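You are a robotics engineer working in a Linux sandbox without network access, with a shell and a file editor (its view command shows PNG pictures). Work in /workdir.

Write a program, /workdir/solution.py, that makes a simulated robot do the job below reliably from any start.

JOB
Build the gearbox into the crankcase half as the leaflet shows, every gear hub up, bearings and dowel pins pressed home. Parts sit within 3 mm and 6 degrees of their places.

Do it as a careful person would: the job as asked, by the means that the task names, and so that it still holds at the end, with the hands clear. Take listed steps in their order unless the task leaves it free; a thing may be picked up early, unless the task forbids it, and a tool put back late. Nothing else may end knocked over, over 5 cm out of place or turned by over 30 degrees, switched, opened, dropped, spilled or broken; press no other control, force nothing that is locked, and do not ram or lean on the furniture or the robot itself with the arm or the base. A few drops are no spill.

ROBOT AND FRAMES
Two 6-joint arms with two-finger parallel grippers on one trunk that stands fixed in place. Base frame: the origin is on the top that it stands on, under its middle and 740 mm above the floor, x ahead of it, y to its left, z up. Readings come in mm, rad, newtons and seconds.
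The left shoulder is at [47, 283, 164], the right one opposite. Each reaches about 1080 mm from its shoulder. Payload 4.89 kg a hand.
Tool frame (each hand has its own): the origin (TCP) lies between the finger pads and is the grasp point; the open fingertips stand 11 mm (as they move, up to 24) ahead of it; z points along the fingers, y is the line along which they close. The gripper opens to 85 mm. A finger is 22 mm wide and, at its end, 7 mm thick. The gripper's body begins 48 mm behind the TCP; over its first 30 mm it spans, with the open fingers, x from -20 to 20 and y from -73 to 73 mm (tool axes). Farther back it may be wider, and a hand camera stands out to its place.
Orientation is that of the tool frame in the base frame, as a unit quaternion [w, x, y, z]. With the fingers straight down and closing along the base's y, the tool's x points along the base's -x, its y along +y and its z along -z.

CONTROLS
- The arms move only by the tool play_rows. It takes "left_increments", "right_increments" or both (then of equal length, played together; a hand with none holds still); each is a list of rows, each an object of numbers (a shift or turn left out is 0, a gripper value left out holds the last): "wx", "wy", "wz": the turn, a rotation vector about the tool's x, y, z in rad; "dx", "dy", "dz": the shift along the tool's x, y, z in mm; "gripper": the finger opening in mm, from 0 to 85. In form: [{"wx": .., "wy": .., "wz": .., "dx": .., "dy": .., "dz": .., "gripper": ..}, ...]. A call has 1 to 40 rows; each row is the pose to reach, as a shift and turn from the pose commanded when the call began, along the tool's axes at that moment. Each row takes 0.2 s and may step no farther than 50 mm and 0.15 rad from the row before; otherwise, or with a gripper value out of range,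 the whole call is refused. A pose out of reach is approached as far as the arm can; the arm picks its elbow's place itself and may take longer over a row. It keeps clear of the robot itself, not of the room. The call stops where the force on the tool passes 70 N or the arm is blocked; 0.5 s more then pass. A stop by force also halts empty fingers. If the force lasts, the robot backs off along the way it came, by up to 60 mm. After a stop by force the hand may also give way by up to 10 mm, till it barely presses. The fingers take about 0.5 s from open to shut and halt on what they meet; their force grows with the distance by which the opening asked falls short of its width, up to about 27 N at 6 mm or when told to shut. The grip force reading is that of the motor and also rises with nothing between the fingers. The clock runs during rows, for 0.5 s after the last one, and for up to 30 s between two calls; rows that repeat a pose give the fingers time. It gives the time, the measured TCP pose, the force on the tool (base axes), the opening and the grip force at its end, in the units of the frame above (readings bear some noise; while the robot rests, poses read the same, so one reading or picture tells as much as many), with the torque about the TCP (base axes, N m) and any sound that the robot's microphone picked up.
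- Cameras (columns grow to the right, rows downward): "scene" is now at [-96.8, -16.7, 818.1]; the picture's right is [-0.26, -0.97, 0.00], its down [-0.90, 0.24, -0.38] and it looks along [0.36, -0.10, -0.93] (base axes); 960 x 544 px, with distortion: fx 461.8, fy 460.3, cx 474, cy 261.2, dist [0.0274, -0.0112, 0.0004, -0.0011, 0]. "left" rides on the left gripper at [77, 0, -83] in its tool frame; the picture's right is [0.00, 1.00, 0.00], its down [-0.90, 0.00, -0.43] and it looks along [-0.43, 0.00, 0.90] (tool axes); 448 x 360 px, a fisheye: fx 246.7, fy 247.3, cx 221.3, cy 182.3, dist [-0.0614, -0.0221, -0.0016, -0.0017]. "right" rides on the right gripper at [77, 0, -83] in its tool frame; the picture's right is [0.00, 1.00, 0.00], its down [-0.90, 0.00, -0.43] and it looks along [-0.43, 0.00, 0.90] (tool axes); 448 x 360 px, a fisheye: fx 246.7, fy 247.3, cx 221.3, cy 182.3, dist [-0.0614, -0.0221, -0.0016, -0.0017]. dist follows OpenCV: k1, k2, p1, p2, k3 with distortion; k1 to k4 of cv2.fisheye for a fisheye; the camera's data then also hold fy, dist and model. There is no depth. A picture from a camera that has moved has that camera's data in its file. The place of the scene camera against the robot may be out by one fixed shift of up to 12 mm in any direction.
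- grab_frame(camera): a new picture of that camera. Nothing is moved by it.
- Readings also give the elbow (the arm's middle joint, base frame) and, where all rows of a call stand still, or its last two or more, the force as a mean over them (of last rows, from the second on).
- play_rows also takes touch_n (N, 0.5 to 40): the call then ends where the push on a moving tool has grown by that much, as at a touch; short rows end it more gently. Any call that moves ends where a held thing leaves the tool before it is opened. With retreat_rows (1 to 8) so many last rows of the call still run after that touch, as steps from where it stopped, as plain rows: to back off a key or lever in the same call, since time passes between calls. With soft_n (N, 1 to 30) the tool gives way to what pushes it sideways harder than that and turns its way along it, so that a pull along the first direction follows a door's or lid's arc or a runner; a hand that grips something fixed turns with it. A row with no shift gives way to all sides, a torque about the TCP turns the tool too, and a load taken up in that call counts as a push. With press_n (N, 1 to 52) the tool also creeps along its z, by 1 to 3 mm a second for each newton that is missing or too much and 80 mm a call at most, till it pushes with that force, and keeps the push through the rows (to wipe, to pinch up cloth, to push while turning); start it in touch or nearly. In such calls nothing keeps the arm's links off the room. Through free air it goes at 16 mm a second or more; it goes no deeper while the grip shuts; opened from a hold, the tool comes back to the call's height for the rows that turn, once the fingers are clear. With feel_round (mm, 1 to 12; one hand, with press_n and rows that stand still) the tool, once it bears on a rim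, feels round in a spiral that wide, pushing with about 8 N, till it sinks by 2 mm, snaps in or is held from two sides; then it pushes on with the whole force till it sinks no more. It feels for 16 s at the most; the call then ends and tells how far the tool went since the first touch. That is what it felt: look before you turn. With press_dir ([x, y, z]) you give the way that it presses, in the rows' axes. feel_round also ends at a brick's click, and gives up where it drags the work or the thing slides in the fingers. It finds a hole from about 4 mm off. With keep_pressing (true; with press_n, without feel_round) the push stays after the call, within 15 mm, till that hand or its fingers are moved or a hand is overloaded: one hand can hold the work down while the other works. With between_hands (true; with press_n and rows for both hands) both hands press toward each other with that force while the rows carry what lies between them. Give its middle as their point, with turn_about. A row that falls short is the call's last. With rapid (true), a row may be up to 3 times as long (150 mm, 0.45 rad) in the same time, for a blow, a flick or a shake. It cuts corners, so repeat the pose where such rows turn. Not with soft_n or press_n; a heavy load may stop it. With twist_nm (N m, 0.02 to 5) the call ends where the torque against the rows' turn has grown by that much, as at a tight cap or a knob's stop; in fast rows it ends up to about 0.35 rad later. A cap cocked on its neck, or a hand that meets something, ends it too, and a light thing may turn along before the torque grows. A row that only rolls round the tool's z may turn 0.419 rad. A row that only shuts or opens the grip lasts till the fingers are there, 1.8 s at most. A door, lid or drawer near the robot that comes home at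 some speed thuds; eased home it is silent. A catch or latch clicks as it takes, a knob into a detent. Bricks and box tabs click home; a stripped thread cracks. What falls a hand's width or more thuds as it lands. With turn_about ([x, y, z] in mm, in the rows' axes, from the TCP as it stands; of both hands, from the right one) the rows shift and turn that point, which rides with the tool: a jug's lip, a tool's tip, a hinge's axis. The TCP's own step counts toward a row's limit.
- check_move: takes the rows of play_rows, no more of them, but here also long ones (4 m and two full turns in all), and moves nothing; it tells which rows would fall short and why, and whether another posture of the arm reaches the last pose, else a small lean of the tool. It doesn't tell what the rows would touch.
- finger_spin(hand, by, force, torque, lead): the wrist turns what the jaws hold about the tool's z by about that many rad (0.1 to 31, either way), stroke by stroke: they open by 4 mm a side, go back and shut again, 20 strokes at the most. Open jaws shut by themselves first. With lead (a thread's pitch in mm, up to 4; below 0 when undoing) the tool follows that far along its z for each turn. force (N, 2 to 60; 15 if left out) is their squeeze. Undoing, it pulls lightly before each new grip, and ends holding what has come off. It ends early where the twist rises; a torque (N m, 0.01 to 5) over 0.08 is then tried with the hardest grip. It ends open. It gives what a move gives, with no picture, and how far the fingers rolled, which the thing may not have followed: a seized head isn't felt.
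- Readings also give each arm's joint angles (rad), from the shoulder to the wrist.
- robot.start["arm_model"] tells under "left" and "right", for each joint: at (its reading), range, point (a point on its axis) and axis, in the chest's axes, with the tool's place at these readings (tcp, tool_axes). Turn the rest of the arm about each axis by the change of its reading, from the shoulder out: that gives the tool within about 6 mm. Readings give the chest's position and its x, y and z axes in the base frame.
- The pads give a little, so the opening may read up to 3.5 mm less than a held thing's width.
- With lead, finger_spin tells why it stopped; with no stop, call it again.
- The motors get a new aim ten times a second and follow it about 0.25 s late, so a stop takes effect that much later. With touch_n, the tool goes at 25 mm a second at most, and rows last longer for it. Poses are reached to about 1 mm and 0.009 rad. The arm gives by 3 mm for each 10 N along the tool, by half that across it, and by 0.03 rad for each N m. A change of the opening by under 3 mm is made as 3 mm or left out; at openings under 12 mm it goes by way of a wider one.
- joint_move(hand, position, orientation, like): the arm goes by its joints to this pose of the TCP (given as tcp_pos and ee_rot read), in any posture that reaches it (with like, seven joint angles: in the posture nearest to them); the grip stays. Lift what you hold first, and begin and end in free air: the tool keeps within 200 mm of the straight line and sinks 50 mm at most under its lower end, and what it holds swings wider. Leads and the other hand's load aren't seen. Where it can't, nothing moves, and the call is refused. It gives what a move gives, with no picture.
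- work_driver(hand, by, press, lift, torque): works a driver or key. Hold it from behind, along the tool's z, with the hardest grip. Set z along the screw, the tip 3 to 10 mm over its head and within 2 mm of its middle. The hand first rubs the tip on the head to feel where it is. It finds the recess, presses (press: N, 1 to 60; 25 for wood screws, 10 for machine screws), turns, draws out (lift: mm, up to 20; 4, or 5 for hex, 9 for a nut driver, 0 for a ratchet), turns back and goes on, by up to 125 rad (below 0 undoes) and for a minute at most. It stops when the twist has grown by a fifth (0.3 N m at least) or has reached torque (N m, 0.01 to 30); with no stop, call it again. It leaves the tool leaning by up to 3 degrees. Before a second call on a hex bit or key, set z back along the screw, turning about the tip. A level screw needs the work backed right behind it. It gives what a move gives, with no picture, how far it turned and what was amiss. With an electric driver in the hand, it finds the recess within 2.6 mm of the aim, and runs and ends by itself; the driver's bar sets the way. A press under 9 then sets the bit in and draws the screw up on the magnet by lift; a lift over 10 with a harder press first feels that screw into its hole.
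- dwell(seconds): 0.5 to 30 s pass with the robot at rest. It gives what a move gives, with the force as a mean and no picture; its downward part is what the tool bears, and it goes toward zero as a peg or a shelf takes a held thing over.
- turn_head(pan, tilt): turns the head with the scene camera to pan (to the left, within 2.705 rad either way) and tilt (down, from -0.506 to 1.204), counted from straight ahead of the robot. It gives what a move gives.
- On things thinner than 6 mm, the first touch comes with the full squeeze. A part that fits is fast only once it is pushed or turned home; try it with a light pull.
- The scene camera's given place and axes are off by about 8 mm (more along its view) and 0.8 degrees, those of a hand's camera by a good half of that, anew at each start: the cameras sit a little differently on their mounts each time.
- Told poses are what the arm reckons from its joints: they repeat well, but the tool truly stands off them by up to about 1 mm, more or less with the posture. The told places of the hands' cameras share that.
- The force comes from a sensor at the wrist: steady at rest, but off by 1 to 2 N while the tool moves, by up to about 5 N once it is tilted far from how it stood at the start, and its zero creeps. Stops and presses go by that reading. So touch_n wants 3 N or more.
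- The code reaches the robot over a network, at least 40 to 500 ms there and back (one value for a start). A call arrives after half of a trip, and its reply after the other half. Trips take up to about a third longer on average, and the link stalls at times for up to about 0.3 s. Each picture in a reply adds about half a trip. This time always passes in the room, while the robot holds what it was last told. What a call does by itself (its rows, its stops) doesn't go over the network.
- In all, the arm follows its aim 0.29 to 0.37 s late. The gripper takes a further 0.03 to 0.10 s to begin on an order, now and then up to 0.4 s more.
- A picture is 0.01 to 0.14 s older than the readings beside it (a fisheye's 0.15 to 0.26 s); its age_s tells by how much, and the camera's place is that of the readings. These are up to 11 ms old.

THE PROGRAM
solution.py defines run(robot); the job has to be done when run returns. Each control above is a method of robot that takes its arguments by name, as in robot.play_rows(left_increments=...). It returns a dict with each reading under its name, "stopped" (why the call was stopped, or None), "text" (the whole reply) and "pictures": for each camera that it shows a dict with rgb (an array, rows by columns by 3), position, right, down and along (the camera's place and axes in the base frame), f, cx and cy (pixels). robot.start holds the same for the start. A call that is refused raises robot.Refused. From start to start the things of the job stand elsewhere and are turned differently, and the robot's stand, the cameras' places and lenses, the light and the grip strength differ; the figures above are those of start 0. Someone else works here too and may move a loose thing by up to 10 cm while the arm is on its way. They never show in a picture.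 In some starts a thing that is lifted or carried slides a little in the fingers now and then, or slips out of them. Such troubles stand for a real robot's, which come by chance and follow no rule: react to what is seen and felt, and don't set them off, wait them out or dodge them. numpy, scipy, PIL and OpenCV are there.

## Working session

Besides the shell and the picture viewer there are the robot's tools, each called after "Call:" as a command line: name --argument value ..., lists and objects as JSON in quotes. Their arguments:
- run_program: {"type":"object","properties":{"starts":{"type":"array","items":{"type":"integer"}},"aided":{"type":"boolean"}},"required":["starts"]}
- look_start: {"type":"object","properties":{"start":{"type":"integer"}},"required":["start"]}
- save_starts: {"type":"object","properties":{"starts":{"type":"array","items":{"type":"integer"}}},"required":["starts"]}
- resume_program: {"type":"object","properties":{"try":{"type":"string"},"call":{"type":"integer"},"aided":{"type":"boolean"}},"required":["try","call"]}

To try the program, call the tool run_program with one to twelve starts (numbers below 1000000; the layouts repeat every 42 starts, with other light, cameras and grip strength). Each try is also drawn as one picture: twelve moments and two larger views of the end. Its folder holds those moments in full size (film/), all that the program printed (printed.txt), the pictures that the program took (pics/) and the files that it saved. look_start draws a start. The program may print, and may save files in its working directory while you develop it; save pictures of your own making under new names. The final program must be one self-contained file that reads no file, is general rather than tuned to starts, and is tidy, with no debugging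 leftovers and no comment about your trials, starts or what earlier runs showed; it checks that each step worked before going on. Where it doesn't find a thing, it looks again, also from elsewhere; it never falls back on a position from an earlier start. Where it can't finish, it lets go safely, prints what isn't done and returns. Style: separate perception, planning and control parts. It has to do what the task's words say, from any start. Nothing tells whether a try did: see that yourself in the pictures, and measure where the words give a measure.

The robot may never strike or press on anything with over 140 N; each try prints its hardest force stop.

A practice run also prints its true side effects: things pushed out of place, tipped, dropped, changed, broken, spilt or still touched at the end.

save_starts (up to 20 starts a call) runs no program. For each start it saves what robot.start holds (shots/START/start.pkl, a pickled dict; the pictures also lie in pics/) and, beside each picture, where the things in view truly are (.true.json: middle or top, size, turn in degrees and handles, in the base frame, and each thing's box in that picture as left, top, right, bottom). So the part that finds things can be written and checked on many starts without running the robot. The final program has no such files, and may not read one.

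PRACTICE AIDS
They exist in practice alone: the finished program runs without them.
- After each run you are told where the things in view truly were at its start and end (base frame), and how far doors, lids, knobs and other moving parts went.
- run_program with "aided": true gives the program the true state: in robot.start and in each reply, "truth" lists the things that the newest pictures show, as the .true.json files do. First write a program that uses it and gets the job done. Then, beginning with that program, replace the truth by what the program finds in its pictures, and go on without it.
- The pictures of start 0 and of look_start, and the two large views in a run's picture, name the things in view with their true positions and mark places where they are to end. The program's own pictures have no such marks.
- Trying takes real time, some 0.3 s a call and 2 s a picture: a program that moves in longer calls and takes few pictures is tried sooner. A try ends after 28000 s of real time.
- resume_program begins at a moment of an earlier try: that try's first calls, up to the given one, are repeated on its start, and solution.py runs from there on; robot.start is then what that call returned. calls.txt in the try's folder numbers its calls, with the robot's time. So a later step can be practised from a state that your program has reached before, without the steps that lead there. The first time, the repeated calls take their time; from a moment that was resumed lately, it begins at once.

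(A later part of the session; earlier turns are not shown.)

```bash
cd /workdir && cat src/h_job.py
```

```text
# ======================================================================================
# The job
# ======================================================================================

class Job:
    """Ties seeing, planning and moving together, step by step of the leaflet."""

    def __init__(self, robot):
        self.robot = robot
        self.arms = {hand: Arm(robot, hand) for hand in HANDS}
        self.cases = {}         # the crankcase's pose as each arm reckons it
        self.resting = None     # a pose in which the held part can be put on the table
        self.lost = []          # (kind, last place) of parts that may have fallen over
        self.room = self.planner = None

    # ---- getting about

    def go_to(self, hand, posture, grip=None):
        """Bring an arm to a posture, by another route if it is blocked."""
        arm, idle = self.arms[hand], self.arms[other(hand)].posture
        if travel_between(arm.posture, posture) < 0.5:
            return grip is None or arm.set_grip(grip)
        for _ in range(3):
            route = self.planner.route(hand, arm.posture, posture, idle, max(arm.width, grip or 0), arm.held)
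            with suppress(Blocked):
                return arm.follow(route, grip)
            self.planner.shunned.append((hand, arm.blocked))
            if travel_between(arm.blocked, posture) < 30:
                break
        raise NoWay(f"the {hand} arm does not get there")

    def travel(self, hand, tool, grip=None, also=()):
        """Bring a hand to a pose, with the other arm parked where it lets it pass that and the further poses."""
        arm, idler = self.arms[hand], self.arms[other(hand)]
        for retreat in (False, True):
            if retreat:
                self.park(hand)
            for idle in self.planner.idle_postures(hand, [tool, *also], idler.posture, arm.held and arm.posture):
                with suppress(NoWay):
                    self.go_to(other(hand), idle)
                    return self.go_to(hand, posture_of(hand, tool), grip)
        raise NoWay(f"the {hand} arm has no way there")

    def withdraw(self, arm):
        """Rise till the hand is free."""
        lift, slant = self.planner.way_up(arm.hand, arm.aim, arm.width, arm.held)
        if lift > 1:
            with suppress(Blocked):
                arm.rise(lift, slant)

    def park(self, hand):
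        swing = self.arms[hand].posture[0]
        for posture in sorted(self.planner.parked[hand], key=lambda posture: abs(posture[0] - swing)):
            with suppress(NoWay):
                return self.go_to(hand, posture)

    # ---- looking

    def picture(self, camera):
        """A new picture with the robot's own parts marked out."""
        picture = Picture(self.robot.grab_frame(camera=camera)["pictures"][camera])
        if camera in HANDS:
            picture.correct(self.arms[camera].mount)
        margin = 8 if camera in HANDS else 22
        for hand, arm in self.arms.items():
            centres, radii = Body(hand, posture_of(hand, arm.pose)).balls(1, 7 if hand == camera else 13)
            picture.hide(centres, radii + margin)
            if hand == camera:
                picture.hide(*finger_balls(arm.pose, arm.width))
        centres, radii = mast_balls()
        picture.hide(centres, radii + margin - 8)
        return picture

    def overview(self):
        """A picture from the head, with the arms out of the way, lined up with the crankcase."""
        for hand in HANDS:
            self.park(hand)
        picture, case = self.picture("scene"), self.room.case
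        score, seen = find_rim(picture, case.p, 40, [case.yaw], 1.0)
        if score > RIM_MATCH:
            picture.pose = picture.pose.moved(case.p - seen.p)
        return picture

    def find_case(self):
        """Find the crankcase and the leaflet from the head, turning it as far as is needed."""
        for arm in self.arms.values():
            arm.follow(straight([arm.posture, FOLDED]))
        for camera, pan in (("scene", None), ("scene", 0.0), ("scene", 0.8), ("scene", -0.8), ("left", None), ("right", None)):
            if pan is not None:
                self.robot.turn_head(pan=pan, tilt=1.1)
            score, case = find_rim(self.picture(camera), (250, 50), (200, 480), np.arange(-21, 22, 3) * DEG, 2.0)
            if score > RIM_MATCH:
                break
        else:
            raise Trouble("the crankcase is not to be seen")
        self.room = Room(case)
        self.robot.turn_head(pan=float(np.arctan2(case.p[1], case.p[0] + 300)), tilt=1.15)
        self.planner = Planner(self.room)
        picture = self.overview()
        score, leaflet = find_leaflet(picture, self.room)
        if score > 0.35:
            self.room.leaflet_from_case, self.room.leaflet_half = case.inverse() @ leaflet, LEAFLET_HALF + 10

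    def calibrate_hand(self, hand):
        """Look at the crankcase from all round, to learn the hand camera's error. Returns the pictures."""
        pictures = []
        for count in (5, 4):
            for tool in self.planner.views_round(hand, self.room.case.apply(CASE_MIDDLE), count):
                with suppress(Trouble):
                    self.travel(hand, tool)
                    pictures.append(self.picture(hand))
            try:
                self.arms[hand].mount, self.cases[hand] = calibrate(pictures, self.room.case)
            except Trouble:
                continue
            self.room.case = self.cases[hand]
            self.planner.hands.append(hand)
            return [picture.correct(self.arms[hand].mount) for picture in pictures]
        return []

    def expected(self):
        """The kinds of all parts that should be lying on the table."""
        return [step.kind for step in LEAFLET if step not in self.room.built] + [BLOCK]

    def survey(self, pictures, kinds, near=None):
        """Look over the table till there is no doubt where parts of these kinds lie, or nothing is left to look at."""
        room = self.room
        grid = room.table_grid(20.0)
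        points = grid.points()
        promise = np.exp(-norm(points - (room.case.p if near is None else near)) / 250)     # of a look at each cell
        promise *= room.on_table(points) & (norm(points - room.case.p) > 90) & (room.leaflet_distance(points) > 0)
        for _ in range(20):
            room.loose = take_stock(pictures, room, self.expected())
            for picture in pictures:
                promise[open_table(picture, room, grid, 1.6)] *= 0.02
            targets = [part.middle for part in room.loose if part.kind in kinds and not part.sure and part.pixel > 1.2
                       and promise.flat[np.argmin(norm(points - part.middle))] > 0]
            if any(kinds.count(kind) > sum(part.kind is kind for part in room.loose) for kind in kinds):
                targets.append(points.reshape(-1, 3)[np.argmax(blur(promise, 3) * (promise > 0))])
            if not targets:
                return
            promise[norm((points - targets[0])[..., :2]) < 45] = 0
            pictures = self.look_at(at_height(targets[0], 0))

    def look_at(self, target):
        """A close picture of a spot on the table, as a list that is empty if no hand gets there."""
        postures = {hand: arm.posture for hand, arm in self.arms.items()}
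        for hand, tool in self.planner.views_of_table(target, postures)[:9:3]:
            with suppress(Trouble):
                self.travel(hand, tool, 85.0)
                return [self.picture(hand)]
        return []

    def examine(self, kind, spot):
        """A part of this kind near a spot, any way up, as views from all round show it; or None."""
        for _ in range(2):
            hand, tools = self.planner.inspection(at_height(spot, 20))
            pictures = []
            for tool in tools:
                with suppress(Trouble):
                    self.travel(hand, tool, 85.0)
                    pictures.append(self.picture(hand))
            part = locate(pictures, self.room, kind, at_height(spot, 20)) if len(pictures) > 1 else None
            if part is None or part.score < 0.33:
                return None
            if norm((part.middle - spot)[:2]) < 60:
                break
            spot = part.middle
        return part

    def leads(self, kind, near):
        """Spots where a lost part may be, one after the other."""
        room = self.room
        yield near
        picture = self.overview()
        strays = sorted(stray_patches(picture, room, kind), key=lambda spot: norm(spot - near))
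        yield from strays[:2]
        yield room.case.apply(CASE_MIDDLE)
        known = [part for part in room.loose if part.kind is kind]
        self.survey([picture], [kind] * (len(known) + 1), near)
        seen = [part for part in room.loose if part.kind is kind and all(overlap(part, each) < 0 for each in known)]
        room.loose = [part for part in room.loose if part not in seen]
        yield from [part.middle for part in seen] + strays[2:5]

    def recover(self, kind, near):
        """Look for a lost part till it is plainly seen; else make do with the likeliest match."""
        found, spots = [], []
        for spot in self.leads(kind, near):
            if all(norm((spot - earlier)[:2]) > 50 for earlier in spots):
                spots.append(spot)
                found += filter(None, [self.examine(kind, spot)])
                if found and found[-1].score > 0.55:
                    break
        if found:
            self.room.loose.append(settled(self.room, max(found, key=lambda part: part.score)))

    def prepare(self):
        self.find_case()
        pictures = []
        for hand in HANDS:
            pictures += self.calibrate_hand(hand)
            self.park(hand)
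        if not self.planner.hands:
            raise Trouble("neither hand's camera gets a good view of the crankcase")
        self.survey(pictures + [self.overview()], [step.kind for step in LEAFLET])

    # ---- taking a part

    def home_in(self, arm, part, grasp, slant):
        """Come down over a part, looking at it and at its neighbours. Returns the grasp as the part truly lies."""
        room, kind = self.room, part.kind
        way = [hover(grasp, lift, slant) for lift in np.linspace(LOOK_LIFTS[0], 0, 5)]
        self.travel(arm.hand, way[0], opening_for(part), also=way)
        for lift, reach in zip(LOOK_LIFTS, (22.0, 8.0)):
            if lift < LOOK_LIFTS[0]:
                arm.line(hover(grasp, lift, slant), 15.0)
            picture = self.picture(arm.hand)
            found = recognise(picture, part, reach)
            room.loose.remove(part)
            if found is None:
                room.loose = take_stock([picture], room, self.expected())
                raise Elsewhere(f"the {kind.name} is not where it was")
            turn = wrap(found.yaw - part.yaw) if kind.jaws or part.lying else 0.0
            alike = found.lying == part.lying and abs(turn) < 25 * DEG
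            grasp = Pose(found.middle, rot(2, turn)) @ grasp.moved(-part.middle)
            part.pose, part.score, part.pixel = found.pose, found.score, found.pixel
            room.loose = take_stock([picture], room, self.expected(), [part])
            arm_gap, hand_gap = self.planner.grasp_gaps(arm.hand, part, grasp[None], slant)
            if not alike or arm_gap < -10 or hand_gap < 0.3:
                raise Elsewhere(f"the {kind.name} lies otherwise than thought")
        arm.settle(hover(grasp, LOOK_LIFTS[-1], slant))
        return grasp

    def take(self, part, move):
        """Pick a part up. Where the fingertips come close to its face or to the table, they feel for it first."""
        arm, kind = self.arms[move.hand], part.kind
        grasp, error = self.home_in(arm, part, move.grasp, move.slant), 0.0
        arm.tare()
        arm.shift(grasp.p + 4 * UP - hover(grasp, LOOK_LIFTS[-1], move.slant).p, 5.0, touch_n=4)
        if arm.pose.p[2] > grasp.p[2] + 5.2:
            raise Misjudged(f"the fingers met something beside the {kind.name}")
        if kind.taken_by_hub or kind is DOWEL and part.lying:
            gap = TABLE_GAP if kind is DOWEL else 0.5
            arm.shift(-8 * UP, 1.5, None if kind is DOWEL else kind.grip + 4, touch_n=3)
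            error = arm.pose.p[2] + gap - grasp.p[2]
            arm.shift((gap + 0.1 + max(arm.push[2], 0) * GIVE[2]) * UP)
        else:
            arm.shift(-4 * UP, 1.5, touch_n=3)
        if arm.pose.p[2] > grasp.p[2] + 2.5:
            raise Misjudged(f"the fingers met something beside the {kind.name}")
        arm.set_grip(0)
        askew = 10.0 if kind is DOWEL and part.lying and move.goal.R[2, 2] < 0.5 else 0.0   # no harm if only shifted
        if not -2.5 < arm.width - kind.grip < 2.5 + askew:
            arm.set_grip(min(max(opening_for(part), arm.width + 6), 85.0))
            raise Misjudged(f"the grip on the {kind.name} is not right")
        self.room.loose.remove(part)
        arm.held = held_as(part, arm.pose.moved(-error * UP))
        self.resting = arm.pose.moved(-error * UP) @ arm.held.pose
        with suppress(Blocked):
            arm.rise(CARRY_FLOOR, move.slant)

    def pinch(self, part, move):
        """Pick a fallen part up as it lies."""
        arm, (width, opening) = self.arms[move.hand], move.widths
        high = self.room.safe_height(move.grasp.p) - lowest(hand_and_load(move.grasp, opening))
        way = [hover(move.grasp, lift, move.slant) for lift in np.r_[np.arange(high, 14, -5), np.arange(12, -1, -2)]]
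        self.travel(arm.hand, way[0], opening, also=way[::5])
        arm.settle(way[0])
        arm.tare()
        arm.play([pose.moved(arm.aim.p - way[0].p) for pose in way], touch_n=4)
        if arm.pose.p[2] > move.grasp.p[2] + 4:
            raise Misjudged(f"the fingers met something beside the {part.kind.name}")
        arm.set_grip(0)
        if abs(arm.width + 1 - width) > 4:
            arm.set_grip(opening)
            raise Misjudged(f"the grip on the {part.kind.name} is not right")
        self.room.loose.remove(part)
        arm.held, self.resting = replace(part, pose=arm.pose.inverse() @ part.pose), move.goal
        with suppress(Blocked):
            arm.rise(CARRY_FLOOR, move.slant)
        self.withdraw(arm)

    def set_down(self, arm, goal):
        """Put the held part on the table at this pose."""
        held = arm.held
        tool = goal @ held.pose.inverse()
        self.travel(arm.hand, tool.moved(CARRY_FLOOR * UP), also=[tool])
        arm.tare()
        if arm.line(tool.moved(5 * UP), 5.0, touch_n=4):
            arm.shift((-10 if held.askew else -7) * UP, 1.0, touch_n=3)
        arm.lean(0)
        arm.let_go(14 if held.askew else 10)
        if held.askew:      # it may lean on the hand, and comes to rest as that draws back
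            self.lost.append((held.kind, Part(held.kind, goal).middle))
            with suppress(Blocked):
                arm.shift(-45 * arm.aim.R[:, 2], 4.0)
        else:
            self.room.loose.append(Part(held.kind, goal, 0.7, 1.0))
        self.withdraw(arm)

    def put_back(self, arm):
        """Put the held part on a free spot, the way up that it was taken; failing that, straight down."""
        part = Part(arm.held.kind, self.resting)
        for spot in self.planner.open_spots(part) + [at_height(part.middle, 0)]:
            for goal in self.planner.set_downs(arm.hand, part, arm.held, self.resting, spot, arm.width + 10)[:2]:
                with suppress(NoWay, Blocked):
                    return self.set_down(arm, goal)
                self.withdraw(arm)
        arm.tare()
        arm.shift((arm.held.kind.radius - arm.pose.p[2]) * UP, 3.0, touch_n=3)
        arm.let_go(10)
        self.lost.append((part.kind, arm.pose.p))
        self.withdraw(arm)

    # ---- fitting a part

    def carry_over(self, step, move):
        """Bring the held part over its place. One that goes into a hole is lined up there by a look at the rim."""
        arm, kind, case = self.arms[move.hand], step.kind, self.cases[move.hand]
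        tool_at = lambda z: Pose(case.apply(at_height(step.place, z)), move.goal.R) @ arm.held.pose.inverse()
        self.travel(arm.hand, tool_at((RIM_Z if kind is DOWEL else SHAFT_TOP) + 12), also=[tool_at(move.goal.p[2])])
        arm.tare()
        if step.entry < SHAFT_TOP and not arm.line(tool_at(step.entry + 5), 5.0, touch_n=6):
            arm.shift(6 * UP)
        if not kind.bore:
            case = refit_case(self.picture(arm.hand), case)
            arm.settle(tool_at(arm.foot))
        arm.tare()

    def lower(self, step, arm, end):
        """Work the held part down from its entry till its foot is at this height, and let it go."""
        kind = step.kind
        through = {"gear": SHOULDER - 10, "dowel": step.entry - 4.5}.get(kind.family, step.entry - 7)
        caught = step.entry - 3 if kind.family == "bearing" else through       # a cocked bearing is pressed straight
        if arm.foot > through and not arm.thread(through) and arm.foot > caught:
            raise Trouble(f"the {kind.name} does not go into its place")
        if kind.jaws:
            if not arm.swing_home(step.seat):
                raise Trouble(f"the {kind.name}'s jaws do not pass the hub")
        elif not arm.sink(end - (end < step.seat + 1), 8, 5.0 if kind.family == "gear" else 2.0):
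            arm.lean(12)
        arm.lean(0)
        arm.let_go(8)

    def reach_top(self, step, arm):
        """Set a hand's fingertips on top of a part in its place. Returns that arm."""
        width = 2 * step.kind.bore + (6 if step.pressed else 4) if step.kind.bore else 0.0
        for hand, tool in self.planner.presses(step, width, arm.hand, arm.aim)[:4]:
            if hand == arm.hand and norm(to_rotvec(arm.aim.R.T @ tool.R)) < 0.05:
                tool = Pose(at_height(arm.aim.p, tool.p[2]), arm.aim.R)
                arm.line(tool.moved(max(20, arm.aim.p[2] - tool.p[2]) * UP), 15.0)
                arm.set_grip(width)
            else:
                self.withdraw(arm)
                try:
                    self.travel(hand, tool.moved((self.room.safe_height(tool.p) + 4 - step.top) * UP), width, [tool])
                except NoWay:
                    continue
                arm = self.arms[hand]
                case = refit_case(self.picture(hand), self.cases[hand])
                tool = Pose(at_height(case.apply(at_height(step.place, 0)), tool.p[2]), tool.R)
                arm.settle(Pose(at_height(tool.p, arm.pose.p[2]), tool.R))
            arm.tare()
            if arm.shift((tool.p[2] + 4 - arm.aim.p[2]) * UP, 5.0, touch_n=4):
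                arm.shift(-11 * UP, 1.5, touch_n=4)
            return arm
        raise Trouble(f"no hand gets at the {step.kind.name}'s place")

    def is_home(self, step, arm):
        """Feel whether a part sits in its place, pressing it home if need be. Returns False if it is not there."""
        allowed = 1.0 if step.kind.jaws else 2.2
        for force in (42, 55, 55):
            arm = self.reach_top(step, arm)
            snaps, proud = arm.snaps, arm.tips - step.top
            if proud < -4.5:
                return False
            if step.pressed or proud > allowed and not step.kind.jaws:
                arm.press(force if step.pressed else 20)
                proud = arm.tips - step.top
            if (arm.snaps > snaps or proud < 0.4 and force > 42) if step.pressed else proud < allowed:
                return True
            if step.kind.jaws or step.kind.taken_by_hub:
                self.rework(step, arm, proud)
        raise Stuck(f"the {step.kind.name} does not go home")

    def rework(self, step, arm, proud):
        """Take hold again of a gear or fork that stands proud on its shaft, and work it down once more."""
        kind = step.kind
        arm.shift(8 * UP, 5.0)
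        arm.set_grip(kind.grip + 8)
        arm.tare()
        arm.shift((step.seat + proud + kind.grip_z + 1 - arm.tips) * UP, 2.0, touch_n=3)
        arm.set_grip(0)
        if abs(arm.width - kind.grip) > 2.5:
            return arm.set_grip(kind.grip + 8)
        arm.held = Part(kind, arm.pose.inverse() @ self.room.seat(step, step.seat + proud))
        arm.shift(2 * UP)
        arm.tare()
        try:
            self.lower(step, arm, max(step.seat, 37.0))
        except Trouble:
            arm.held = None
            arm.set_grip(kind.grip + 8)

    def fit(self, step, move):
        arm = self.arms[move.hand]
        try:
            self.carry_over(step, move)
            self.lower(step, arm, move.goal.p[2])
        except Slipped:
            if norm((arm.pose @ move.held.pose).p[:2] - move.goal.p[:2]) > 15:
                raise
            arm.set_grip(step.kind.grip + 8)
        if not self.is_home(step, arm):
            raise Slipped(step.kind, move.goal.p)
        self.room.built.append(step)

    # ---- the steps

    def choose(self, step, failed, near):
        """A part for this step and the best move with it that has not failed yet."""
        while self.lost:
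            self.recover(*self.lost.pop())
        parts = lambda: [part for part in self.room.loose if part.kind is step.kind]
        for look in ("none", "survey", "search"):
            if look == "survey":
                self.survey([self.overview()], [step.kind], near)
            if look == "search" and len(parts()) < self.expected().count(step.kind):
                self.recover(step.kind, near)
            choices = [(part, move) for part in parts() if (move := self.planner.best_move(part, step, failed))]
            if choices:
                return min(choices, key=lambda choice: choice[1].cost)
        raise Trouble(f"the {step.kind.name} is {'out of reach' if parts() else 'not to be found'}")

    def clear_hands(self):
        """Get both hands up, and empty."""
        for arm in self.arms.values():
            try:
                self.withdraw(arm)
                if arm.held:
                    self.put_back(arm)
            except Slipped as slip:
                self.lost.append(slip.lost)
                self.withdraw(arm)

    def take_note(self, trouble, part, move, failed):
        """Learn what there is to learn from a move that went wrong."""
        room = self.room
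        if isinstance(trouble, Slipped):
            self.lost.append(trouble.lost)
        elif not isinstance(trouble, Elsewhere) or part not in room.loose:
            failed.append(move)
            room.doubted += [part] * (not part.sure)
            room.loose = [each for each in room.loose if believed(room, each)]
        if isinstance(trouble, Misjudged):
            room.loose = [each for each in room.loose if each is not part]
            self.lost.append((part.kind, part.middle))

    def do_step(self, step):
        failed, near, self.room.doubted = [], self.room.case.p, []
        for _ in range(20):
            part, move = self.choose(step, failed, near)
            near, self.planner.shunned = part.middle, []
            try:
                (self.pinch if part.askew else self.take)(part, move)
                if move.fits:
                    self.fit(step, move)
                    return self.clear_hands()
                self.set_down(self.arms[move.hand], move.goal)
                failed = [each for each in failed if not each.fits]     # the part has a new chance where it now lies
            except Stuck:
                raise
            except Trouble as trouble:
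                print(f"{trouble}; trying again")
                self.take_note(trouble, part, move, failed)
                self.clear_hands()
        raise Trouble(f"the {step.kind.name} could not be fitted")

    def finish(self):
        """Leave the hands empty and clear of the work."""
        if self.planner:
            self.clear_hands()
            for hand in HANDS:
                self.park(hand)


def run(robot):
    job = Job(robot)
    try:
        job.prepare()
        for step in LEAFLET:
            job.do_step(step)
    except Trouble as trouble:
        print(f"Stopped: {trouble}.")
    try:
        job.finish()
    except Trouble as trouble:
        print(f"The hands are not parked: {trouble}.")
    undone = [step.kind.name for step in LEAFLET if not job.room or step not in job.room.built]
    print("Not done: " + ", ".join(undone) if undone else "The gearbox is built.")
```

```bash
cd /workdir && cat src/f_plan.py
```

```text
# ======================================================================================
# Planning
# ======================================================================================

LOOK_LIFTS = (75.0, 32.0)       # heights over a grasp from which the hand looks at the part
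PINCH_LIFTS = np.array([0, 4, 9, 15, 22, 32, 45, 60, 75, 90.0])     # on the way to a fallen part
DETOUR = 9.0                    # the cost of putting a part down and taking it again
POSTURE_WEIGHTS = np.array([400, 1, 1, 250, 250, 110.0])    # mm of travel that each unit counts as
FOLDED = np.array([0.0, 80.0, 670.0, 0.0, np.pi / 2, 0.0])      # the hand drawn up and in, clear of all else
SLANTS = (0.0, 12.0, 24.0)      # a leaning hand comes straight down, or else from so far behind its grasp
TABLE_GAP = 1.2                 # between the fingertips and the table where a lying part is taken
DOWEL_BITE = 6.5                # so much of a dowel's end lies between the pads at the least


@dataclass
class Move:
    """A part taken by one hand and brought somewhere."""
    hand: str
    grasp: Pose         # the tool where it takes the part
    held: Part          # the part in the tool's frame
    goal: Pose          # the part where it is let go
    cost: float
    fits: bool = True   # into the crankcase, or else onto the table
    slant: float = 0.0  # of the way to the grasp and back
    widths: tuple = ()  # of a fallen part between the pads, and of the open hand

    def spent(self, failed):
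        """Whether this very move has failed before, or two that came from the same side with the same hand."""
        alike = [move for move in failed if move.hand == self.hand and norm(move.grasp.p - self.grasp.p) < 12
                 and move.grasp.R[:, 2] @ self.grasp.R[:, 2] > np.cos(8 * DEG)]
        return len(alike) > 1 or any(move.grasp.R[:, 0] @ self.grasp.R[:, 0] > np.cos(15 * DEG) for move in alike)


def opening_for(part):
    return part.kind.grip + (18 if part.lying else 10)


def hover(tools, lift, slant=0.0):
    """Tool poses raised by lift; on the first part of that way a leaning hand draws back by slant."""
    lift, ahead = np.asarray(lift, float)[..., None], tools.R[..., 2] * [1, 1, 0]
    back = np.interp(lift, (4, LOOK_LIFTS[-1]), (0, slant)) * ahead / np.maximum(norm(ahead), 0.1)[..., None]
    places = tools.p + lift * UP - back
    return Pose(places, np.broadcast_to(tools.R, places.shape + (3,)))


def grasp_poses(part, turns, tilts):
    """Tool poses that take a part between level pads, the hand leaning by tilts about the closing line."""
    kind = part.kind
    R = rot(2, turns) @ rot(1, tilts) @ DOWN
    slope, tip = np.sin(tilts), fingertip(kind.grip)
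    if part.lying:
        # The pads reach as far past the axis as the table allows; leaning, they leave a dowel's far end free.
        spot = part.pose.apply([0, 0, 0.62 * kind.height if kind is DRUM else 0.5 * kind.height])
        depth = np.minimum((kind.radius - TABLE_GAP - 11 * np.abs(slope)) / np.cos(tilts), 11.0)
        half = 3.5 + (kind.height / 2 - 3.5) * np.abs(np.cos(turns - part.yaw))
        ahead = np.maximum(DOWEL_BITE - half - depth / (np.abs(slope) + 1e-9), 0) * (kind is DOWEL)
        spot = spot + R[..., 2] * [1, 1, 0] * (ahead / (np.abs(slope) + 1e-9))[..., None]
        return Pose(spot + R[..., 2] * (depth - tip)[..., None], R)
    shift = np.clip(slope * 24, -6, 6)      # the pads' low corner is brought toward the part's axis
    rise = kind.grip_z + np.abs(slope) * 11 - slope * shift
    end = part.pose.p + rise[..., None] * UP + R[..., 0] * shift[..., None]
    return Pose(end - tip * R[..., 2], R)


def held_as(part, tool):
    """A part in the tool's frame once the jaws have shut on it.

    They centre it and turn a lying part straight, unless they take it by its ends. Round parts count as
    turned with the hand, and a dowel's foot is the end that points away from the hand.
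    """
    kind, pose = part.kind, tool.inverse() @ part.pose
    middle, R, axis = pose.apply(kind.height / 2 * UP), pose.R, pose.R[:, 2]
    if not kind.jaws and abs(axis[1]) < 0.8:
        if part.lying:
            axis = np.sign(axis[0]) * np.array([tool.R[2, 2], 0, -tool.R[2, 0]]) * np.sign(tool.R[2, 2])
        if kind is DOWEL and axis[2] > 1e-6:
            axis = -axis
        R = rot(1, np.arctan2(axis[0], axis[2]))
    return Part(kind, Pose(middle * [1, 0, 1] - kind.height / 2 * R[:, 2], R))


def pinches(part):
    """The ways to pinch a fallen part across a round piece or by its faces: (width, tool poses, their costs)."""
    kind = part.kind
    across = (rot(2, TURNS)[:, None] @ rot(1, TURNS)).reshape(-1, 3, 3)
    along = (rot(2, TURNS)[:, None] @ rot(0, [-np.pi / 2, np.pi / 2])).reshape(-1, 3, 3)
    lines = [(2 * radius, (low + high) / 2, across, 0) for radius, low, high in kind.slices if high - low > kind.height / 4]
    lines += [(kind.height, kind.height / 2, along, 0)] + [(10.0, 5.0, along, kind.radius)] * kind.taken_by_hub
    for width, level, attitudes, short in lines:
        R = part.pose.R @ attitudes
        R = R[(R[:, 2, 2] < -0.46) & (np.abs(R[:, 2, 1]) < 0.5)]
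        which, depth, aside = (a.ravel() for a in np.meshgrid(np.arange(len(R)), (3, 7, 11), (-8, 0, 8)))
        R, tip = R[which], fingertip(width)
        tools = Pose(part.pose.apply(level * UP) + R[..., 2] * (depth - short - tip)[:, None] + R[..., 0] * aside[:, None], R)
        x, y, z = np.moveaxis((part.filling()[::3] - tools.p[:, None]) @ R, -1, 0)
        clean = ~np.any((np.abs(x) < 11.5) & (z < tip + 0.5) & (np.abs(y) > width / 2 + 0.5), axis=1)
        cost = 0.3 * (11 - depth) + 0.2 * np.abs(aside) + 6 * np.abs(R[:, 2, 1]) + 2 * (1 + R[:, 2, 2]) + 3 * (attitudes is along)
        yield width, tools[clean], cost[clean]


def righted(held, width):
    """How nearly the usual way up a hand can put a held part on the table, and the part's pose then."""
    axis = held.pose.R[:, 2]
    leans = rot(0 if abs(axis[1]) > 0.7 else 1, np.arange(-65, 66, 5) * DEG)
    attitudes = DOWN @ leans
    bottoms = (attitudes[:, 2] @ np.vstack(held.hulls()).T).min(1)
    clear = lowest(hand_and_load(Pose(-bottoms[:, None] * UP, attitudes), width)) > 1.5
    misses = held.kind.misfit(attitudes[:, 2] @ axis) + 0.3 * (1 - leans[:, 2, 2]) + 9 * ~clear
    best = np.argmin(misses)
    return misses[best], Pose(-bottoms[best] * UP, attitudes[best]) @ held.pose


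def tightness(arm, things, wanted=8):
    """The cost of a pose that leaves the arm and the hand these gaps."""
    return 0.3 * shortfall(arm, 15) + 2 * shortfall(arm, 0) + 0.8 * shortfall(things, wanted)


def least_cost(goals):
    return min((cost for found in goals.values() for cost, _ in found), default=0.0)


def travel_between(start, goal):
    return norm((goal - start) * POSTURE_WEIGHTS)


def straight(postures):
    """The legs of a route that goes straight from posture to posture."""
    return [np.linspace(start, end, 40) for start, end in zip(postures, postures[1:])]


class Planner:
    """Chooses hands, grasps, postures and routes in a room."""

    def __init__(self, room):
        self.room = room
        self.hands = []         # those whose cameras are calibrated
        self.shunned = []       # (hand, posture) where an arm was blocked
        self.random = np.random.default_rng(0)
        self.parked = {hand: self.parking_places(hand) for hand in HANDS}

    # ---- postures

    def parking_places(self, hand):
        """The folded arm, swung as far to either side as it can go."""
        places = [FOLDED]
        for swings in (np.arange(-0.5, -2.6, -0.5), (0.5, 1.0)):
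            postures = [np.r_[swing, FOLDED[1:]] for swing in swings]
            places += takewhile(lambda posture: self.room.arm_gap(hand, posture[None])[0] > 0, postures)
        return places

    def column_gaps(self, hand, tools, lifts, width, skip=None, slant=0.0):
        """Room to spare for the arm and for the hand, [lift, tool], as tools rise."""
        raised = hover(tools, np.reshape(lifts, (-1, 1)), slant)
        postures = posture_of(hand, raised)
        arm = self.room.arm_gap(hand, postures)
        things = np.full(arm.shape, -99.0)
        free = arm > -10
        if free.any():
            balls = Body(hand, postures[free]).balls(1)
            beside = [self.room.arms_gap(hand, balls, idle) for idle in self.parked[other(hand)]]
            arm[free] = np.minimum(arm[free], np.max(beside, axis=0))
            things[free] = self.room.hand_gap(raised[free], width, skip=skip)
        return arm, things

    def idle_postures(self, hand, tools, now, start=None):
        """Where the other arm may stand while this hand passes these poses, the handiest first.

        Given the posture that the hand starts from, the straight way there is kept clear too, if that can be.
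        """
        postures = np.array([posture_of(hand, tool) for tool in tools])
        balls = Body(hand, postures).balls(1)
        way = Body(hand, np.linspace(postures[0] if start is None else start, postures[0], 8)).balls(1)
        gap = lambda idle: min(self.room.arms_gap(hand, balls, idle).min(),
                               20 + 0.3 * self.room.arms_gap(hand, way, idle).min() if start is not None else np.inf)
        choices = sorted(self.parked[other(hand)], key=lambda idle: 5 * abs(idle[0] - now[0]) - min(gap(idle), 60))
        return [now] * bool(gap(now) >= min(max(map(gap, choices)) - 1, 30)) + choices[:3]

    def way_up(self, hand, tool, width, held):
        """The lift and the slant by which the tool gets free, as far as the arm can follow."""
        wanted = self.room.safe_height(tool.p) - lowest(hand_and_load(tool, width, held))
        ways = []
        for slant in SLANTS:
            tools = hover(tool, np.linspace(0, max(wanted, 0), 16), slant)
            arm, foot = self.room.arm_gap(hand, posture_of(hand, tools)), foot_gap(hand_and_load(tools, width))
            free = (arm > min(arm[0] - 5, -12)) & (foot > min(foot[0] - 1, 0))
            ways.append((tools.p[np.cumprod(free).sum() - 1, 2] - tool.p[2], slant))
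        return max(ways, key=lambda way: way[0] - 0.01 * way[1])

    # ---- grasps and places

    def grasp_gaps(self, hand, part, tools, slant=0.0, opening=None):
        """Room to spare for the arm and for the open hand on their way down to these poses round a part."""
        lifts = (0.0, 6.0, 18.0, 52.0) + LOOK_LIFTS
        arm, things = self.column_gaps(hand, tools, lifts, opening or opening_for(part) + 2, part, slant)
        return arm.min(0), np.minimum(things[0] + 6 * (things[0] > 0), things[1:].min(0))

    def grasps(self, hand, part, tilts, skews=(0,), slant=0.0):
        """The ways to take a part, cheapest first, as (cost, tilt, tool). Skewed jaws turn a lying part straight."""
        turns = np.r_[skews, np.add(skews, 180)] * DEG if part.lying else TURNS
        turns, tilts = (a.ravel() for a in np.meshgrid(turns, np.array(tilts) * DEG))
        tools = grasp_poses(part, part.yaw + turns, tilts)
        arm, things = self.grasp_gaps(hand, part, tools, slant)
        askew = 15 * np.abs(wrap(turns, np.pi / 2)) * part.lying + 4 * (np.abs(wrap(turns, np.pi)) > 0.01)
        cost = tightness(arm, things) + askew * (part.lying or bool(part.kind.jaws)) + 0.1 * slant
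        return [(cost[i], tilts[i], tools[i]) for i in np.argsort(cost) if arm[i] > -8 and things[i] > 0.5]

    def fittings(self, hand, step, held):
        """The ways to fit a held part, cheapest first, as (cost, pose of the part where it is let go)."""
        kind = step.kind
        seats = self.room.seat(step, turn=[0.0] if kind.jaws else TURNS)
        tools = seats @ held.pose.inverse()
        travel = step.entry - step.seat
        lifts = np.r_[np.linspace(0, travel, 9), travel + 14, SHAFT_TOP + 12 - step.seat]
        arm, things = np.min([self.column_gaps(hand, tools, lifts, kind.grip + spare) for spare in (0, 8)], axis=0)
        things = np.minimum.accumulate(things[::-1])[::-1]
        level = np.argmax(things > 1.0, axis=0)
        each = np.arange(len(level))
        drop, things, arm = lifts[level], things[level, each], arm.min(0)
        cost = tightness(arm, things, 5) + 0.4 * drop
        allowed = {"gear": min(35, max(travel - 30, 0)), "dowel": 4.3}.get(kind.family, 0)
        return [(cost[i], seats[i].moved(drop[i] * UP)) for i in np.argsort(cost)
                if arm[i] > -8 and things[i] > 1.0 and drop[i] <= allowed]

    def standings(self, hand, part, held):
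        """A way to stand a lying part up on the table, to be taken again from above, as (cost, pose of the part)."""
        for spot in self.open_spots(part)[:4]:
            for goal in self.set_downs(hand, part, held, level_pose(0, 0), spot):
                return [(DETOUR, goal)]
        return []

    def direct_moves(self, part, step, goals):
        """Moves that fit the part or stand it up, cheapest first. The goals of each hold are kept for further calls."""
        moves = []
        best_tilt = (50 if part.kind is DOWEL else 45) * part.lying
        for hand in self.hands:
            for cost, tilt, tool in self.grasps(hand, part, (-55, -45, -35, 35, 45, 55) if part.lying else (0,)):
                held = held_as(part, tool)
                if held.pose.R[2, 2] > -0.5:
                    continue
                for fits in (True, False)[:1 + part.lying]:
                    hold = (hand, fits, *held.pose.R.round(2).ravel() + 0.0)
                    if hold not in goals:
                        goals[hold] = self.fittings(hand, step, held)[:1] if fits else self.standings(hand, part, held)
                    moves += [Move(hand, tool, held, goal, cost + more + 0.2 * abs(abs(tilt) / DEG - best_tilt), fits)
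                              for more, goal in goals[hold]]
        return sorted(moves, key=lambda move: move.cost)

    def open_spots(self, part):
        """Free places on the table for a part, the handiest first."""
        room = self.room
        x, y = np.meshgrid(np.arange(-140, 200, 20.0), np.arange(-420, 460, 20.0))
        spots = room.case.apply(np.c_[x.ravel(), y.ravel(), np.zeros(x.size)])
        free = np.min([room.bare_round(spots, part), room.leaflet_distance(spots) - 30,
                       norm(spots - room.case.apply([20, 0, 0])) - 120], axis=0)
        bases = np.array([norm(spots - at_height(SHOULDER_AT @ flip, 0)) for flip in (np.eye(3), MIRROR)])
        cost = (shortfall(free - part.span, 55) + 0.5 * shortfall(bases.min(0), 330) + shortfall(norm(spots), 190)
                + 0.03 * norm(spots - part.middle))
        chosen = []
        for i in np.argsort(cost):
            if free[i] - part.span > 15 and all(norm(spots[i] - spot) > 70 for spot in chosen):
                chosen.append(spots[i])
        return chosen[:8]

    def set_downs(self, hand, part, held, resting, spot, opening=None):
        """Poses in which a held part can be put on a spot, the same way up as in a resting pose; roomiest first."""
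        turned = rot(2, TURNS)
        offset = resting.p - at_height(Part(part.kind, resting).middle, 0)
        goals = Pose(spot + turned @ offset, turned @ resting.R)
        arm, things = self.grasp_gaps(hand, part, goals @ held.pose.inverse(), 0.0, opening)
        return [goals[i] for i in np.argsort(-np.minimum(arm, 40)) if arm[i] > 2 and things[i] > 3]

    def shifting_move(self, part, step, goals, failed):
        """The cheapest move that brings an awkward part to a spot from where it is handy to fit, if there is one."""
        skews = (-30, -20, -10, 0, 10, 20, 30, 80, 90, 100) if part.kind is DOWEL else (0,)
        grasps = sorted(((cost + 0.3 * abs(tilt) / DEG, hand, tool, slant) for hand in self.hands for slant in SLANTS
                         for cost, tilt, tool in self.grasps(hand, part, range(-60, 61, 10), skews, slant)),
                        key=lambda grasp: grasp[0])
        spots, verdicts, tried = self.open_spots(part), {}, list(failed)

        def handy(number, goal):
            turn = round(Part(part.kind, goal).yaw / (20 * DEG)) if part.lying or part.kind.jaws else 0
            if (number, turn) not in verdicts:
                pose, part.pose = part.pose, goal
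                moves = self.direct_moves(part, step, goals)
                part.pose = pose
                verdicts[number, turn] = bool(moves) and moves[0].cost < least_cost(goals) + DETOUR / 2
            return verdicts[number, turn]

        for cost, hand, tool, slant in grasps:
            held = held_as(part, tool)
            move = Move(hand, tool, held, None, cost + DETOUR, False, slant)
            if len(tried) < 30 and not move.spent(tried):
                tried.append(move)
                for number, spot in enumerate(spots):
                    for goal in self.set_downs(hand, part, held, tool @ held.pose, spot):
                        if handy(number, goal):
                            return replace(move, goal=goal)
        return None

    def pinching_moves(self, part, spare):
        """Ways to pinch a fallen part with the hand open so much wider, cheapest first, as yet for any hand and spot."""
        moves = []
        for width, tools, costs in pinches(part):
            opening = min(width + spare, 85.0)
            gaps = self.room.hand_gap(tools, opening, skip=part) if len(costs) else costs
            for i in np.flatnonzero(gaps > -1):
                held = Part(part.kind, tools[i].inverse() @ part.pose, askew=True)
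                miss, goal = righted(held, opening)
                cost = costs[i] + shortfall(gaps[i], 4) + 0.2 * shortfall(8, miss / DEG) - 0.3 * (opening - width)
                moves.append(Move(None, tools[i], held, goal, cost + 3 * DETOUR, False, 0.0, (width, opening)))
        return moves

    def righting_move(self, part, failed):
        """The best move that brings a fallen part to a free spot, as nearly the right way up as can be; or None."""
        moves = sorted(self.pinching_moves(part, 14) + self.pinching_moves(part, 6), key=lambda move: move.cost)
        spots = self.open_spots(part)[:4]
        for move in moves[:600]:
            opening = move.widths[1]
            for slant in SLANTS:
                tools = hover(move.grasp, PINCH_LIFTS, slant)
                centres, radii = hand_and_load(tools, opening)
                if min((part.distance(centres) - radii).min(), self.room.hand_gap(tools, opening, skip=part).min()) < -1:
                    continue
                for hand in self.hands:
                    move = replace(move, hand=hand, slant=slant)
                    arm, _ = self.column_gaps(hand, move.grasp[None], PINCH_LIFTS[::2], opening, part, slant)
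                    for spot in spots * bool(arm.min() > -3 and not move.spent(failed)):
                        for goal in self.set_downs(hand, part, move.held, move.goal, spot, opening):
                            return replace(move, goal=goal)
        return None

    def best_move(self, part, step, failed):
        """The best move with this part for a step, given those that have failed; None if there is none."""
        if part.askew:
            return self.righting_move(part, failed)
        goals = {}
        moves = [move for move in self.direct_moves(part, step, goals) if not move.spent(failed)]
        if part.lying and sum(move.fits for move in failed) > 1:       # slanted holds have had their chances
            moves = [move for move in moves if not move.fits] or moves
        if not moves or moves[0].cost > least_cost(goals) + DETOUR:
            shift = self.shifting_move(part, step, goals, failed)
            if shift and (not moves or moves[0].cost > least_cost(goals) + shift.cost):
                return shift
        return moves[0] if moves else None

    def presses(self, step, width, hand, now):
        """Hands and upright tool poses with the fingertips on top of a fitted part; those near this pose come first."""
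        top = self.room.seat(step, step.top + fingertip(width)).p
        tools = Pose(np.array([top] * len(TURNS)), rot(2, TURNS + (now @ Pose(0 * UP, DOWN)).yaw) @ DOWN)
        found = []
        for each in self.hands:
            arm, things = self.column_gaps(each, tools, (1.5, 15.0, 40.0), width)
            arm, things = arm.min(0), things.min(0)
            cost = tightness(arm, things, 4) + 3 * np.abs(wrap(TURNS)) + 5 * (TURNS > 0) + 20 * (each != hand)
            found += [(cost[i], each, tools[i]) for i in np.flatnonzero((arm > -8) & (things > 0.5))]
        return [choice[1:] for choice in sorted(found, key=lambda choice: choice[0])]

    # ---- views

    def views(self, hand, target, distances, tilts):
        """Tool poses from which the hand's camera looks down at a point."""
        turns, tilts, distances = (a.ravel() for a in np.meshgrid(TURNS, np.array(tilts) * DEG, distances))
        R = rot(2, turns) @ rot(1, tilts) @ DOWN
        along = R @ CAMERA_IN_TOOL.R[:, 2]
        tools = Pose(target - along * distances[:, None] - R @ CAMERA_IN_TOOL.p, R)
        arm, things = self.column_gaps(hand, tools, (0.0,), 85.0)
        high = lowest(hand_and_load(tools, 85.0)) > TRAVEL_FLOOR
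        return [tools[i] for i in np.flatnonzero((arm[0] > 2) & (things[0] > 22) & high & (along[:, 2] < -0.65))]

    def views_of_table(self, target, postures):
        """Hands and tool poses with a free line of sight to a spot on the table, the best first."""
        found = []
        for hand in self.hands:
            for tool in self.views(hand, target, np.array([235.0, 320.0]), range(-60, 61, 15)):
                eye, posture = (tool @ CAMERA_IN_TOOL).p, posture_of(hand, tool)
                sight = (np.linspace(eye, target, 9)[2:-1], np.full(6, 12.0))
                fixed = min(capsule_gap(sight, list(MAST) + Body(hand, posture).links[:5]),
                            self.room.arms_gap(hand, sight, None), box_distance(sight[0], *MAST_PLATE).min() - 12,
                            self.room.leaflet_distance(sight[0]).min() - 12)
                cost = (shortfall(fixed, 30) * 8 + norm(eye - target) + norm(eye[:2] - target[:2])
                        + 0.05 * travel_between(postures[hand], posture))
                found.append((cost, hand, tool))
        return [choice[1:] for choice in sorted(found, key=lambda choice: choice[0])]

    def inspection(self, target):
        """The hand that can look at a point from the most varied sides, and its views."""
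        spread = lambda tools: norm(np.std([(tool @ CAMERA_IN_TOOL).p[:2] for tool in tools], axis=0)) if tools else 0
        return max(((hand, self.views_round(hand, target, 4)) for hand in self.hands), key=lambda way: spread(way[1]))

    def views_round(self, hand, target, count):
        """Views of a point with the fingers as upright as may be, spread over the wrist's range."""
        for tilts, distances in (((0,), (205, 250)), ((-15, 0, 15), (205, 250)), (range(-60, 61, 15), (230, 300))):
            tools = self.views(hand, target, np.array(distances, float), tilts)
            turns = np.array([posture_of(hand, tool)[5] for tool in tools])
            if len(tools) >= count and np.ptp(turns) > 2.5:
                break
        if not tools:
            return []
        spread = min(np.ptp(turns), 2 * np.pi * (count - 1) / count)
        wanted = (turns.min() + turns.max()) / 2 + np.linspace(-spread / 2, spread / 2, count)
        heights = np.array([tool.p[2] for tool in tools])
        return [tools[np.argmin(np.abs(turns - turn) + 0.002 * (-1) ** k * heights)] for k, turn in enumerate(wanted)]

    # ---- routes

    def free_space(self, hand, ends, idle, width, held, floor):
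        """A test of which postures are free on a way between two ends. Raises NoWay if the goal is not."""
        def gaps(postures):
            tools = Body(hand, postures).tool
            arm = np.min([self.room.arm_gap(hand, postures, idle)]
                         + [travel_between(postures, bad) - 50 for each, bad in self.shunned if each == hand], axis=0)
            return np.stack([arm, self.room.hand_gap(tools, width, held) - 12,
                             lowest(hand_and_load(tools, width, held)) - floor], -1)

        def free(postures):
            # Close to an end the arm may be as tight as it is there.
            near = np.clip(1.5 - travel_between(postures[:, None], ends) / 100, 0, 1)
            return np.all(gaps(postures) + (near[..., None] * owed).max(1) >= 0, axis=-1)

        owed = np.clip(1.0 - gaps(ends), 0, 200)
        if owed[1, 0] > 13:
            raise NoWay(f"the {hand} arm has no room there")
        return free

    def carrying_route(self, hand, start, goal, idle, width, held):
        """A route on which a load stays low, over bare table, and rises only close to its goal; None if there is none."""
        room = self.room
        free = self.free_space(hand, np.array([start, goal]), idle, width, held, CARRY_FLOOR - 5)
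        height = lambda tools: lowest(hand_and_load(tools, width, held))
        load = lambda tools: (tools.p + tools.R @ held.middle) * [1, 1, 0]
        risk = lambda spots, spread: np.exp(-np.maximum(room.bare_round(spots) - held.span, 0) / spread)
        first, last = Body(hand, start).tool, Body(hand, goal).tool
        if height(first) > TRAVEL_FLOOR or not any(each.kind is DRUM for each in [held, *room.loose, *room.built]):
            return None

        # Gates are spots round the goal where the load may rise.
        rise = (height(last) - CARRY_FLOOR) * (height(last) > CARRY_FLOOR + 10)
        offsets = np.vstack([circle(distance, 18) for distance in range(40, 240, 15)]) if rise else np.zeros((1, 3))
        high = Pose(last.p + offsets, np.array([last.R] * len(offsets)))
        tops, gates = posture_of(hand, high), posture_of(hand, high.moved(-rise * UP))
        usable = np.flatnonzero(free(tops) & free(gates))
        spots = load(high)[usable]
        crossing = (risk(np.linspace(spots, load(last), 12), 20).mean(0) + 0.1) * norm(offsets[usable])

        # Curves lead from the start to each gate, bent to either side.
        shares = np.linspace(0, 1, 24)
        bends = np.array([(a * (1 - shares) + b * shares) * np.sin(np.pi * shares)
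                          for a in range(-150, 151, 50) for b in range(-150, 151, 50)])[..., None]
        chords = (spots - load(first))[:, None, None]
        curves = load(first) + shares[:, None] * chords + bends * np.cross(UP, chords) / (norm(chords)[..., None] + 20)
        costs = ((risk(curves[:, :, 1:], 10) + 0.15) * norm(np.diff(curves, axis=2))).sum(2)
        costs += (2 * crossing + 0.5 * rise * risk(spots, 25))[:, None]
        heights = np.interp(shares, (0, 0.2, 1), (height(first), CARRY_FLOOR, height(last) - rise))
        for _ in range(40 if len(usable) else 0):
            gate, bend = np.unravel_index(np.argmin(costs), costs.shape)
            tools = Body(hand, np.linspace(start, gates[usable[gate]], len(shares))).tool
            shifts = curves[gate, bend] - load(tools) + (heights - height(tools))[:, None] * UP
            low = posture_of(hand, tools.moved(shifts))
            ending = straight([low[-1], tops[usable[gate]], goal]) if rise else []
            bad = ~free(low) | (np.abs(np.diff(joints_of(low), axis=0, append=joints_of(low[-1:]))).max(1) > 0.5)
            if bad.any():
                costs += 100 * (norm(curves[:, :, 1:-1, None] - curves[gate, bend, bad]) < 20).any((2, 3))
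                costs[gate, bend] = np.inf
            elif all(free(leg[::2]).all() for leg in ending):
                return [low] + ending
            else:
                costs[gate] = np.inf
        return None

    def route(self, hand, start, goal, idle, width, held=None):
        """The legs of a way from start to goal, each a close row of postures. Raises NoWay if there is none."""
        legs = held and self.carrying_route(hand, start, goal, idle, width, held)
        if legs:
            return legs
        ends = np.array([start, goal])
        free = self.free_space(hand, ends, idle, width, held, TRAVEL_FLOOR)
        passable = lambda a, b: free(np.linspace(a, b, int(travel_between(a, b) / 10) + 2)).all()
        if passable(start, goal):
            return straight(ends)
        for wildness in (0.0, 1.0, 2.0):
            nodes = self.waypoints(start, goal, wildness, held is not None)
            nodes = np.vstack([ends, nodes[free(nodes)]])
            lengths = travel_between(nodes[:, None], nodes) + 40
            sound = set()
            for _ in range(250):
                before = dijkstra(lengths, indices=1, return_predecessors=True)[1]
                if before[0] < 0:
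                    break
                path = [0]
                while path[-1] != 1:
                    path.append(before[path[-1]])
                for edge in set(zip(path, path[1:])) - sound:
                    if passable(*nodes[list(edge)]):
                        sound.add(edge)
                    else:
                        lengths[edge] = lengths[edge[::-1]] = 0
                if sound.issuperset(zip(path, path[1:])):
                    return straight(nodes[path])
        raise NoWay(f"the {hand} arm has no way there")

    def waypoints(self, start, goal, wildness, holding):
        """Postures to go by: above and beside the straight way, and scattered more widely if asked."""
        nodes = []
        for share, turned in ((0, 0), (0, 1), (0.5, 0.5), (1, 0), (1, 1)):
            base = start + (goal - start) * [share, share, share, turned, turned, turned]
            nodes += [base + [0, out, up, 0, 0, 0] for out in (-120, 0, 120) for up in (0, 50, 120, 220, 350)]
        nodes = np.array(nodes)
        spread = wildness * np.array([0.3, 90, 60, 0.1 if holding else 0.25, 0.1 if holding else 0.25, 0.5])
        return np.vstack([nodes, nodes + self.random.normal(size=nodes.shape) * spread]) if wildness else nodes
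```

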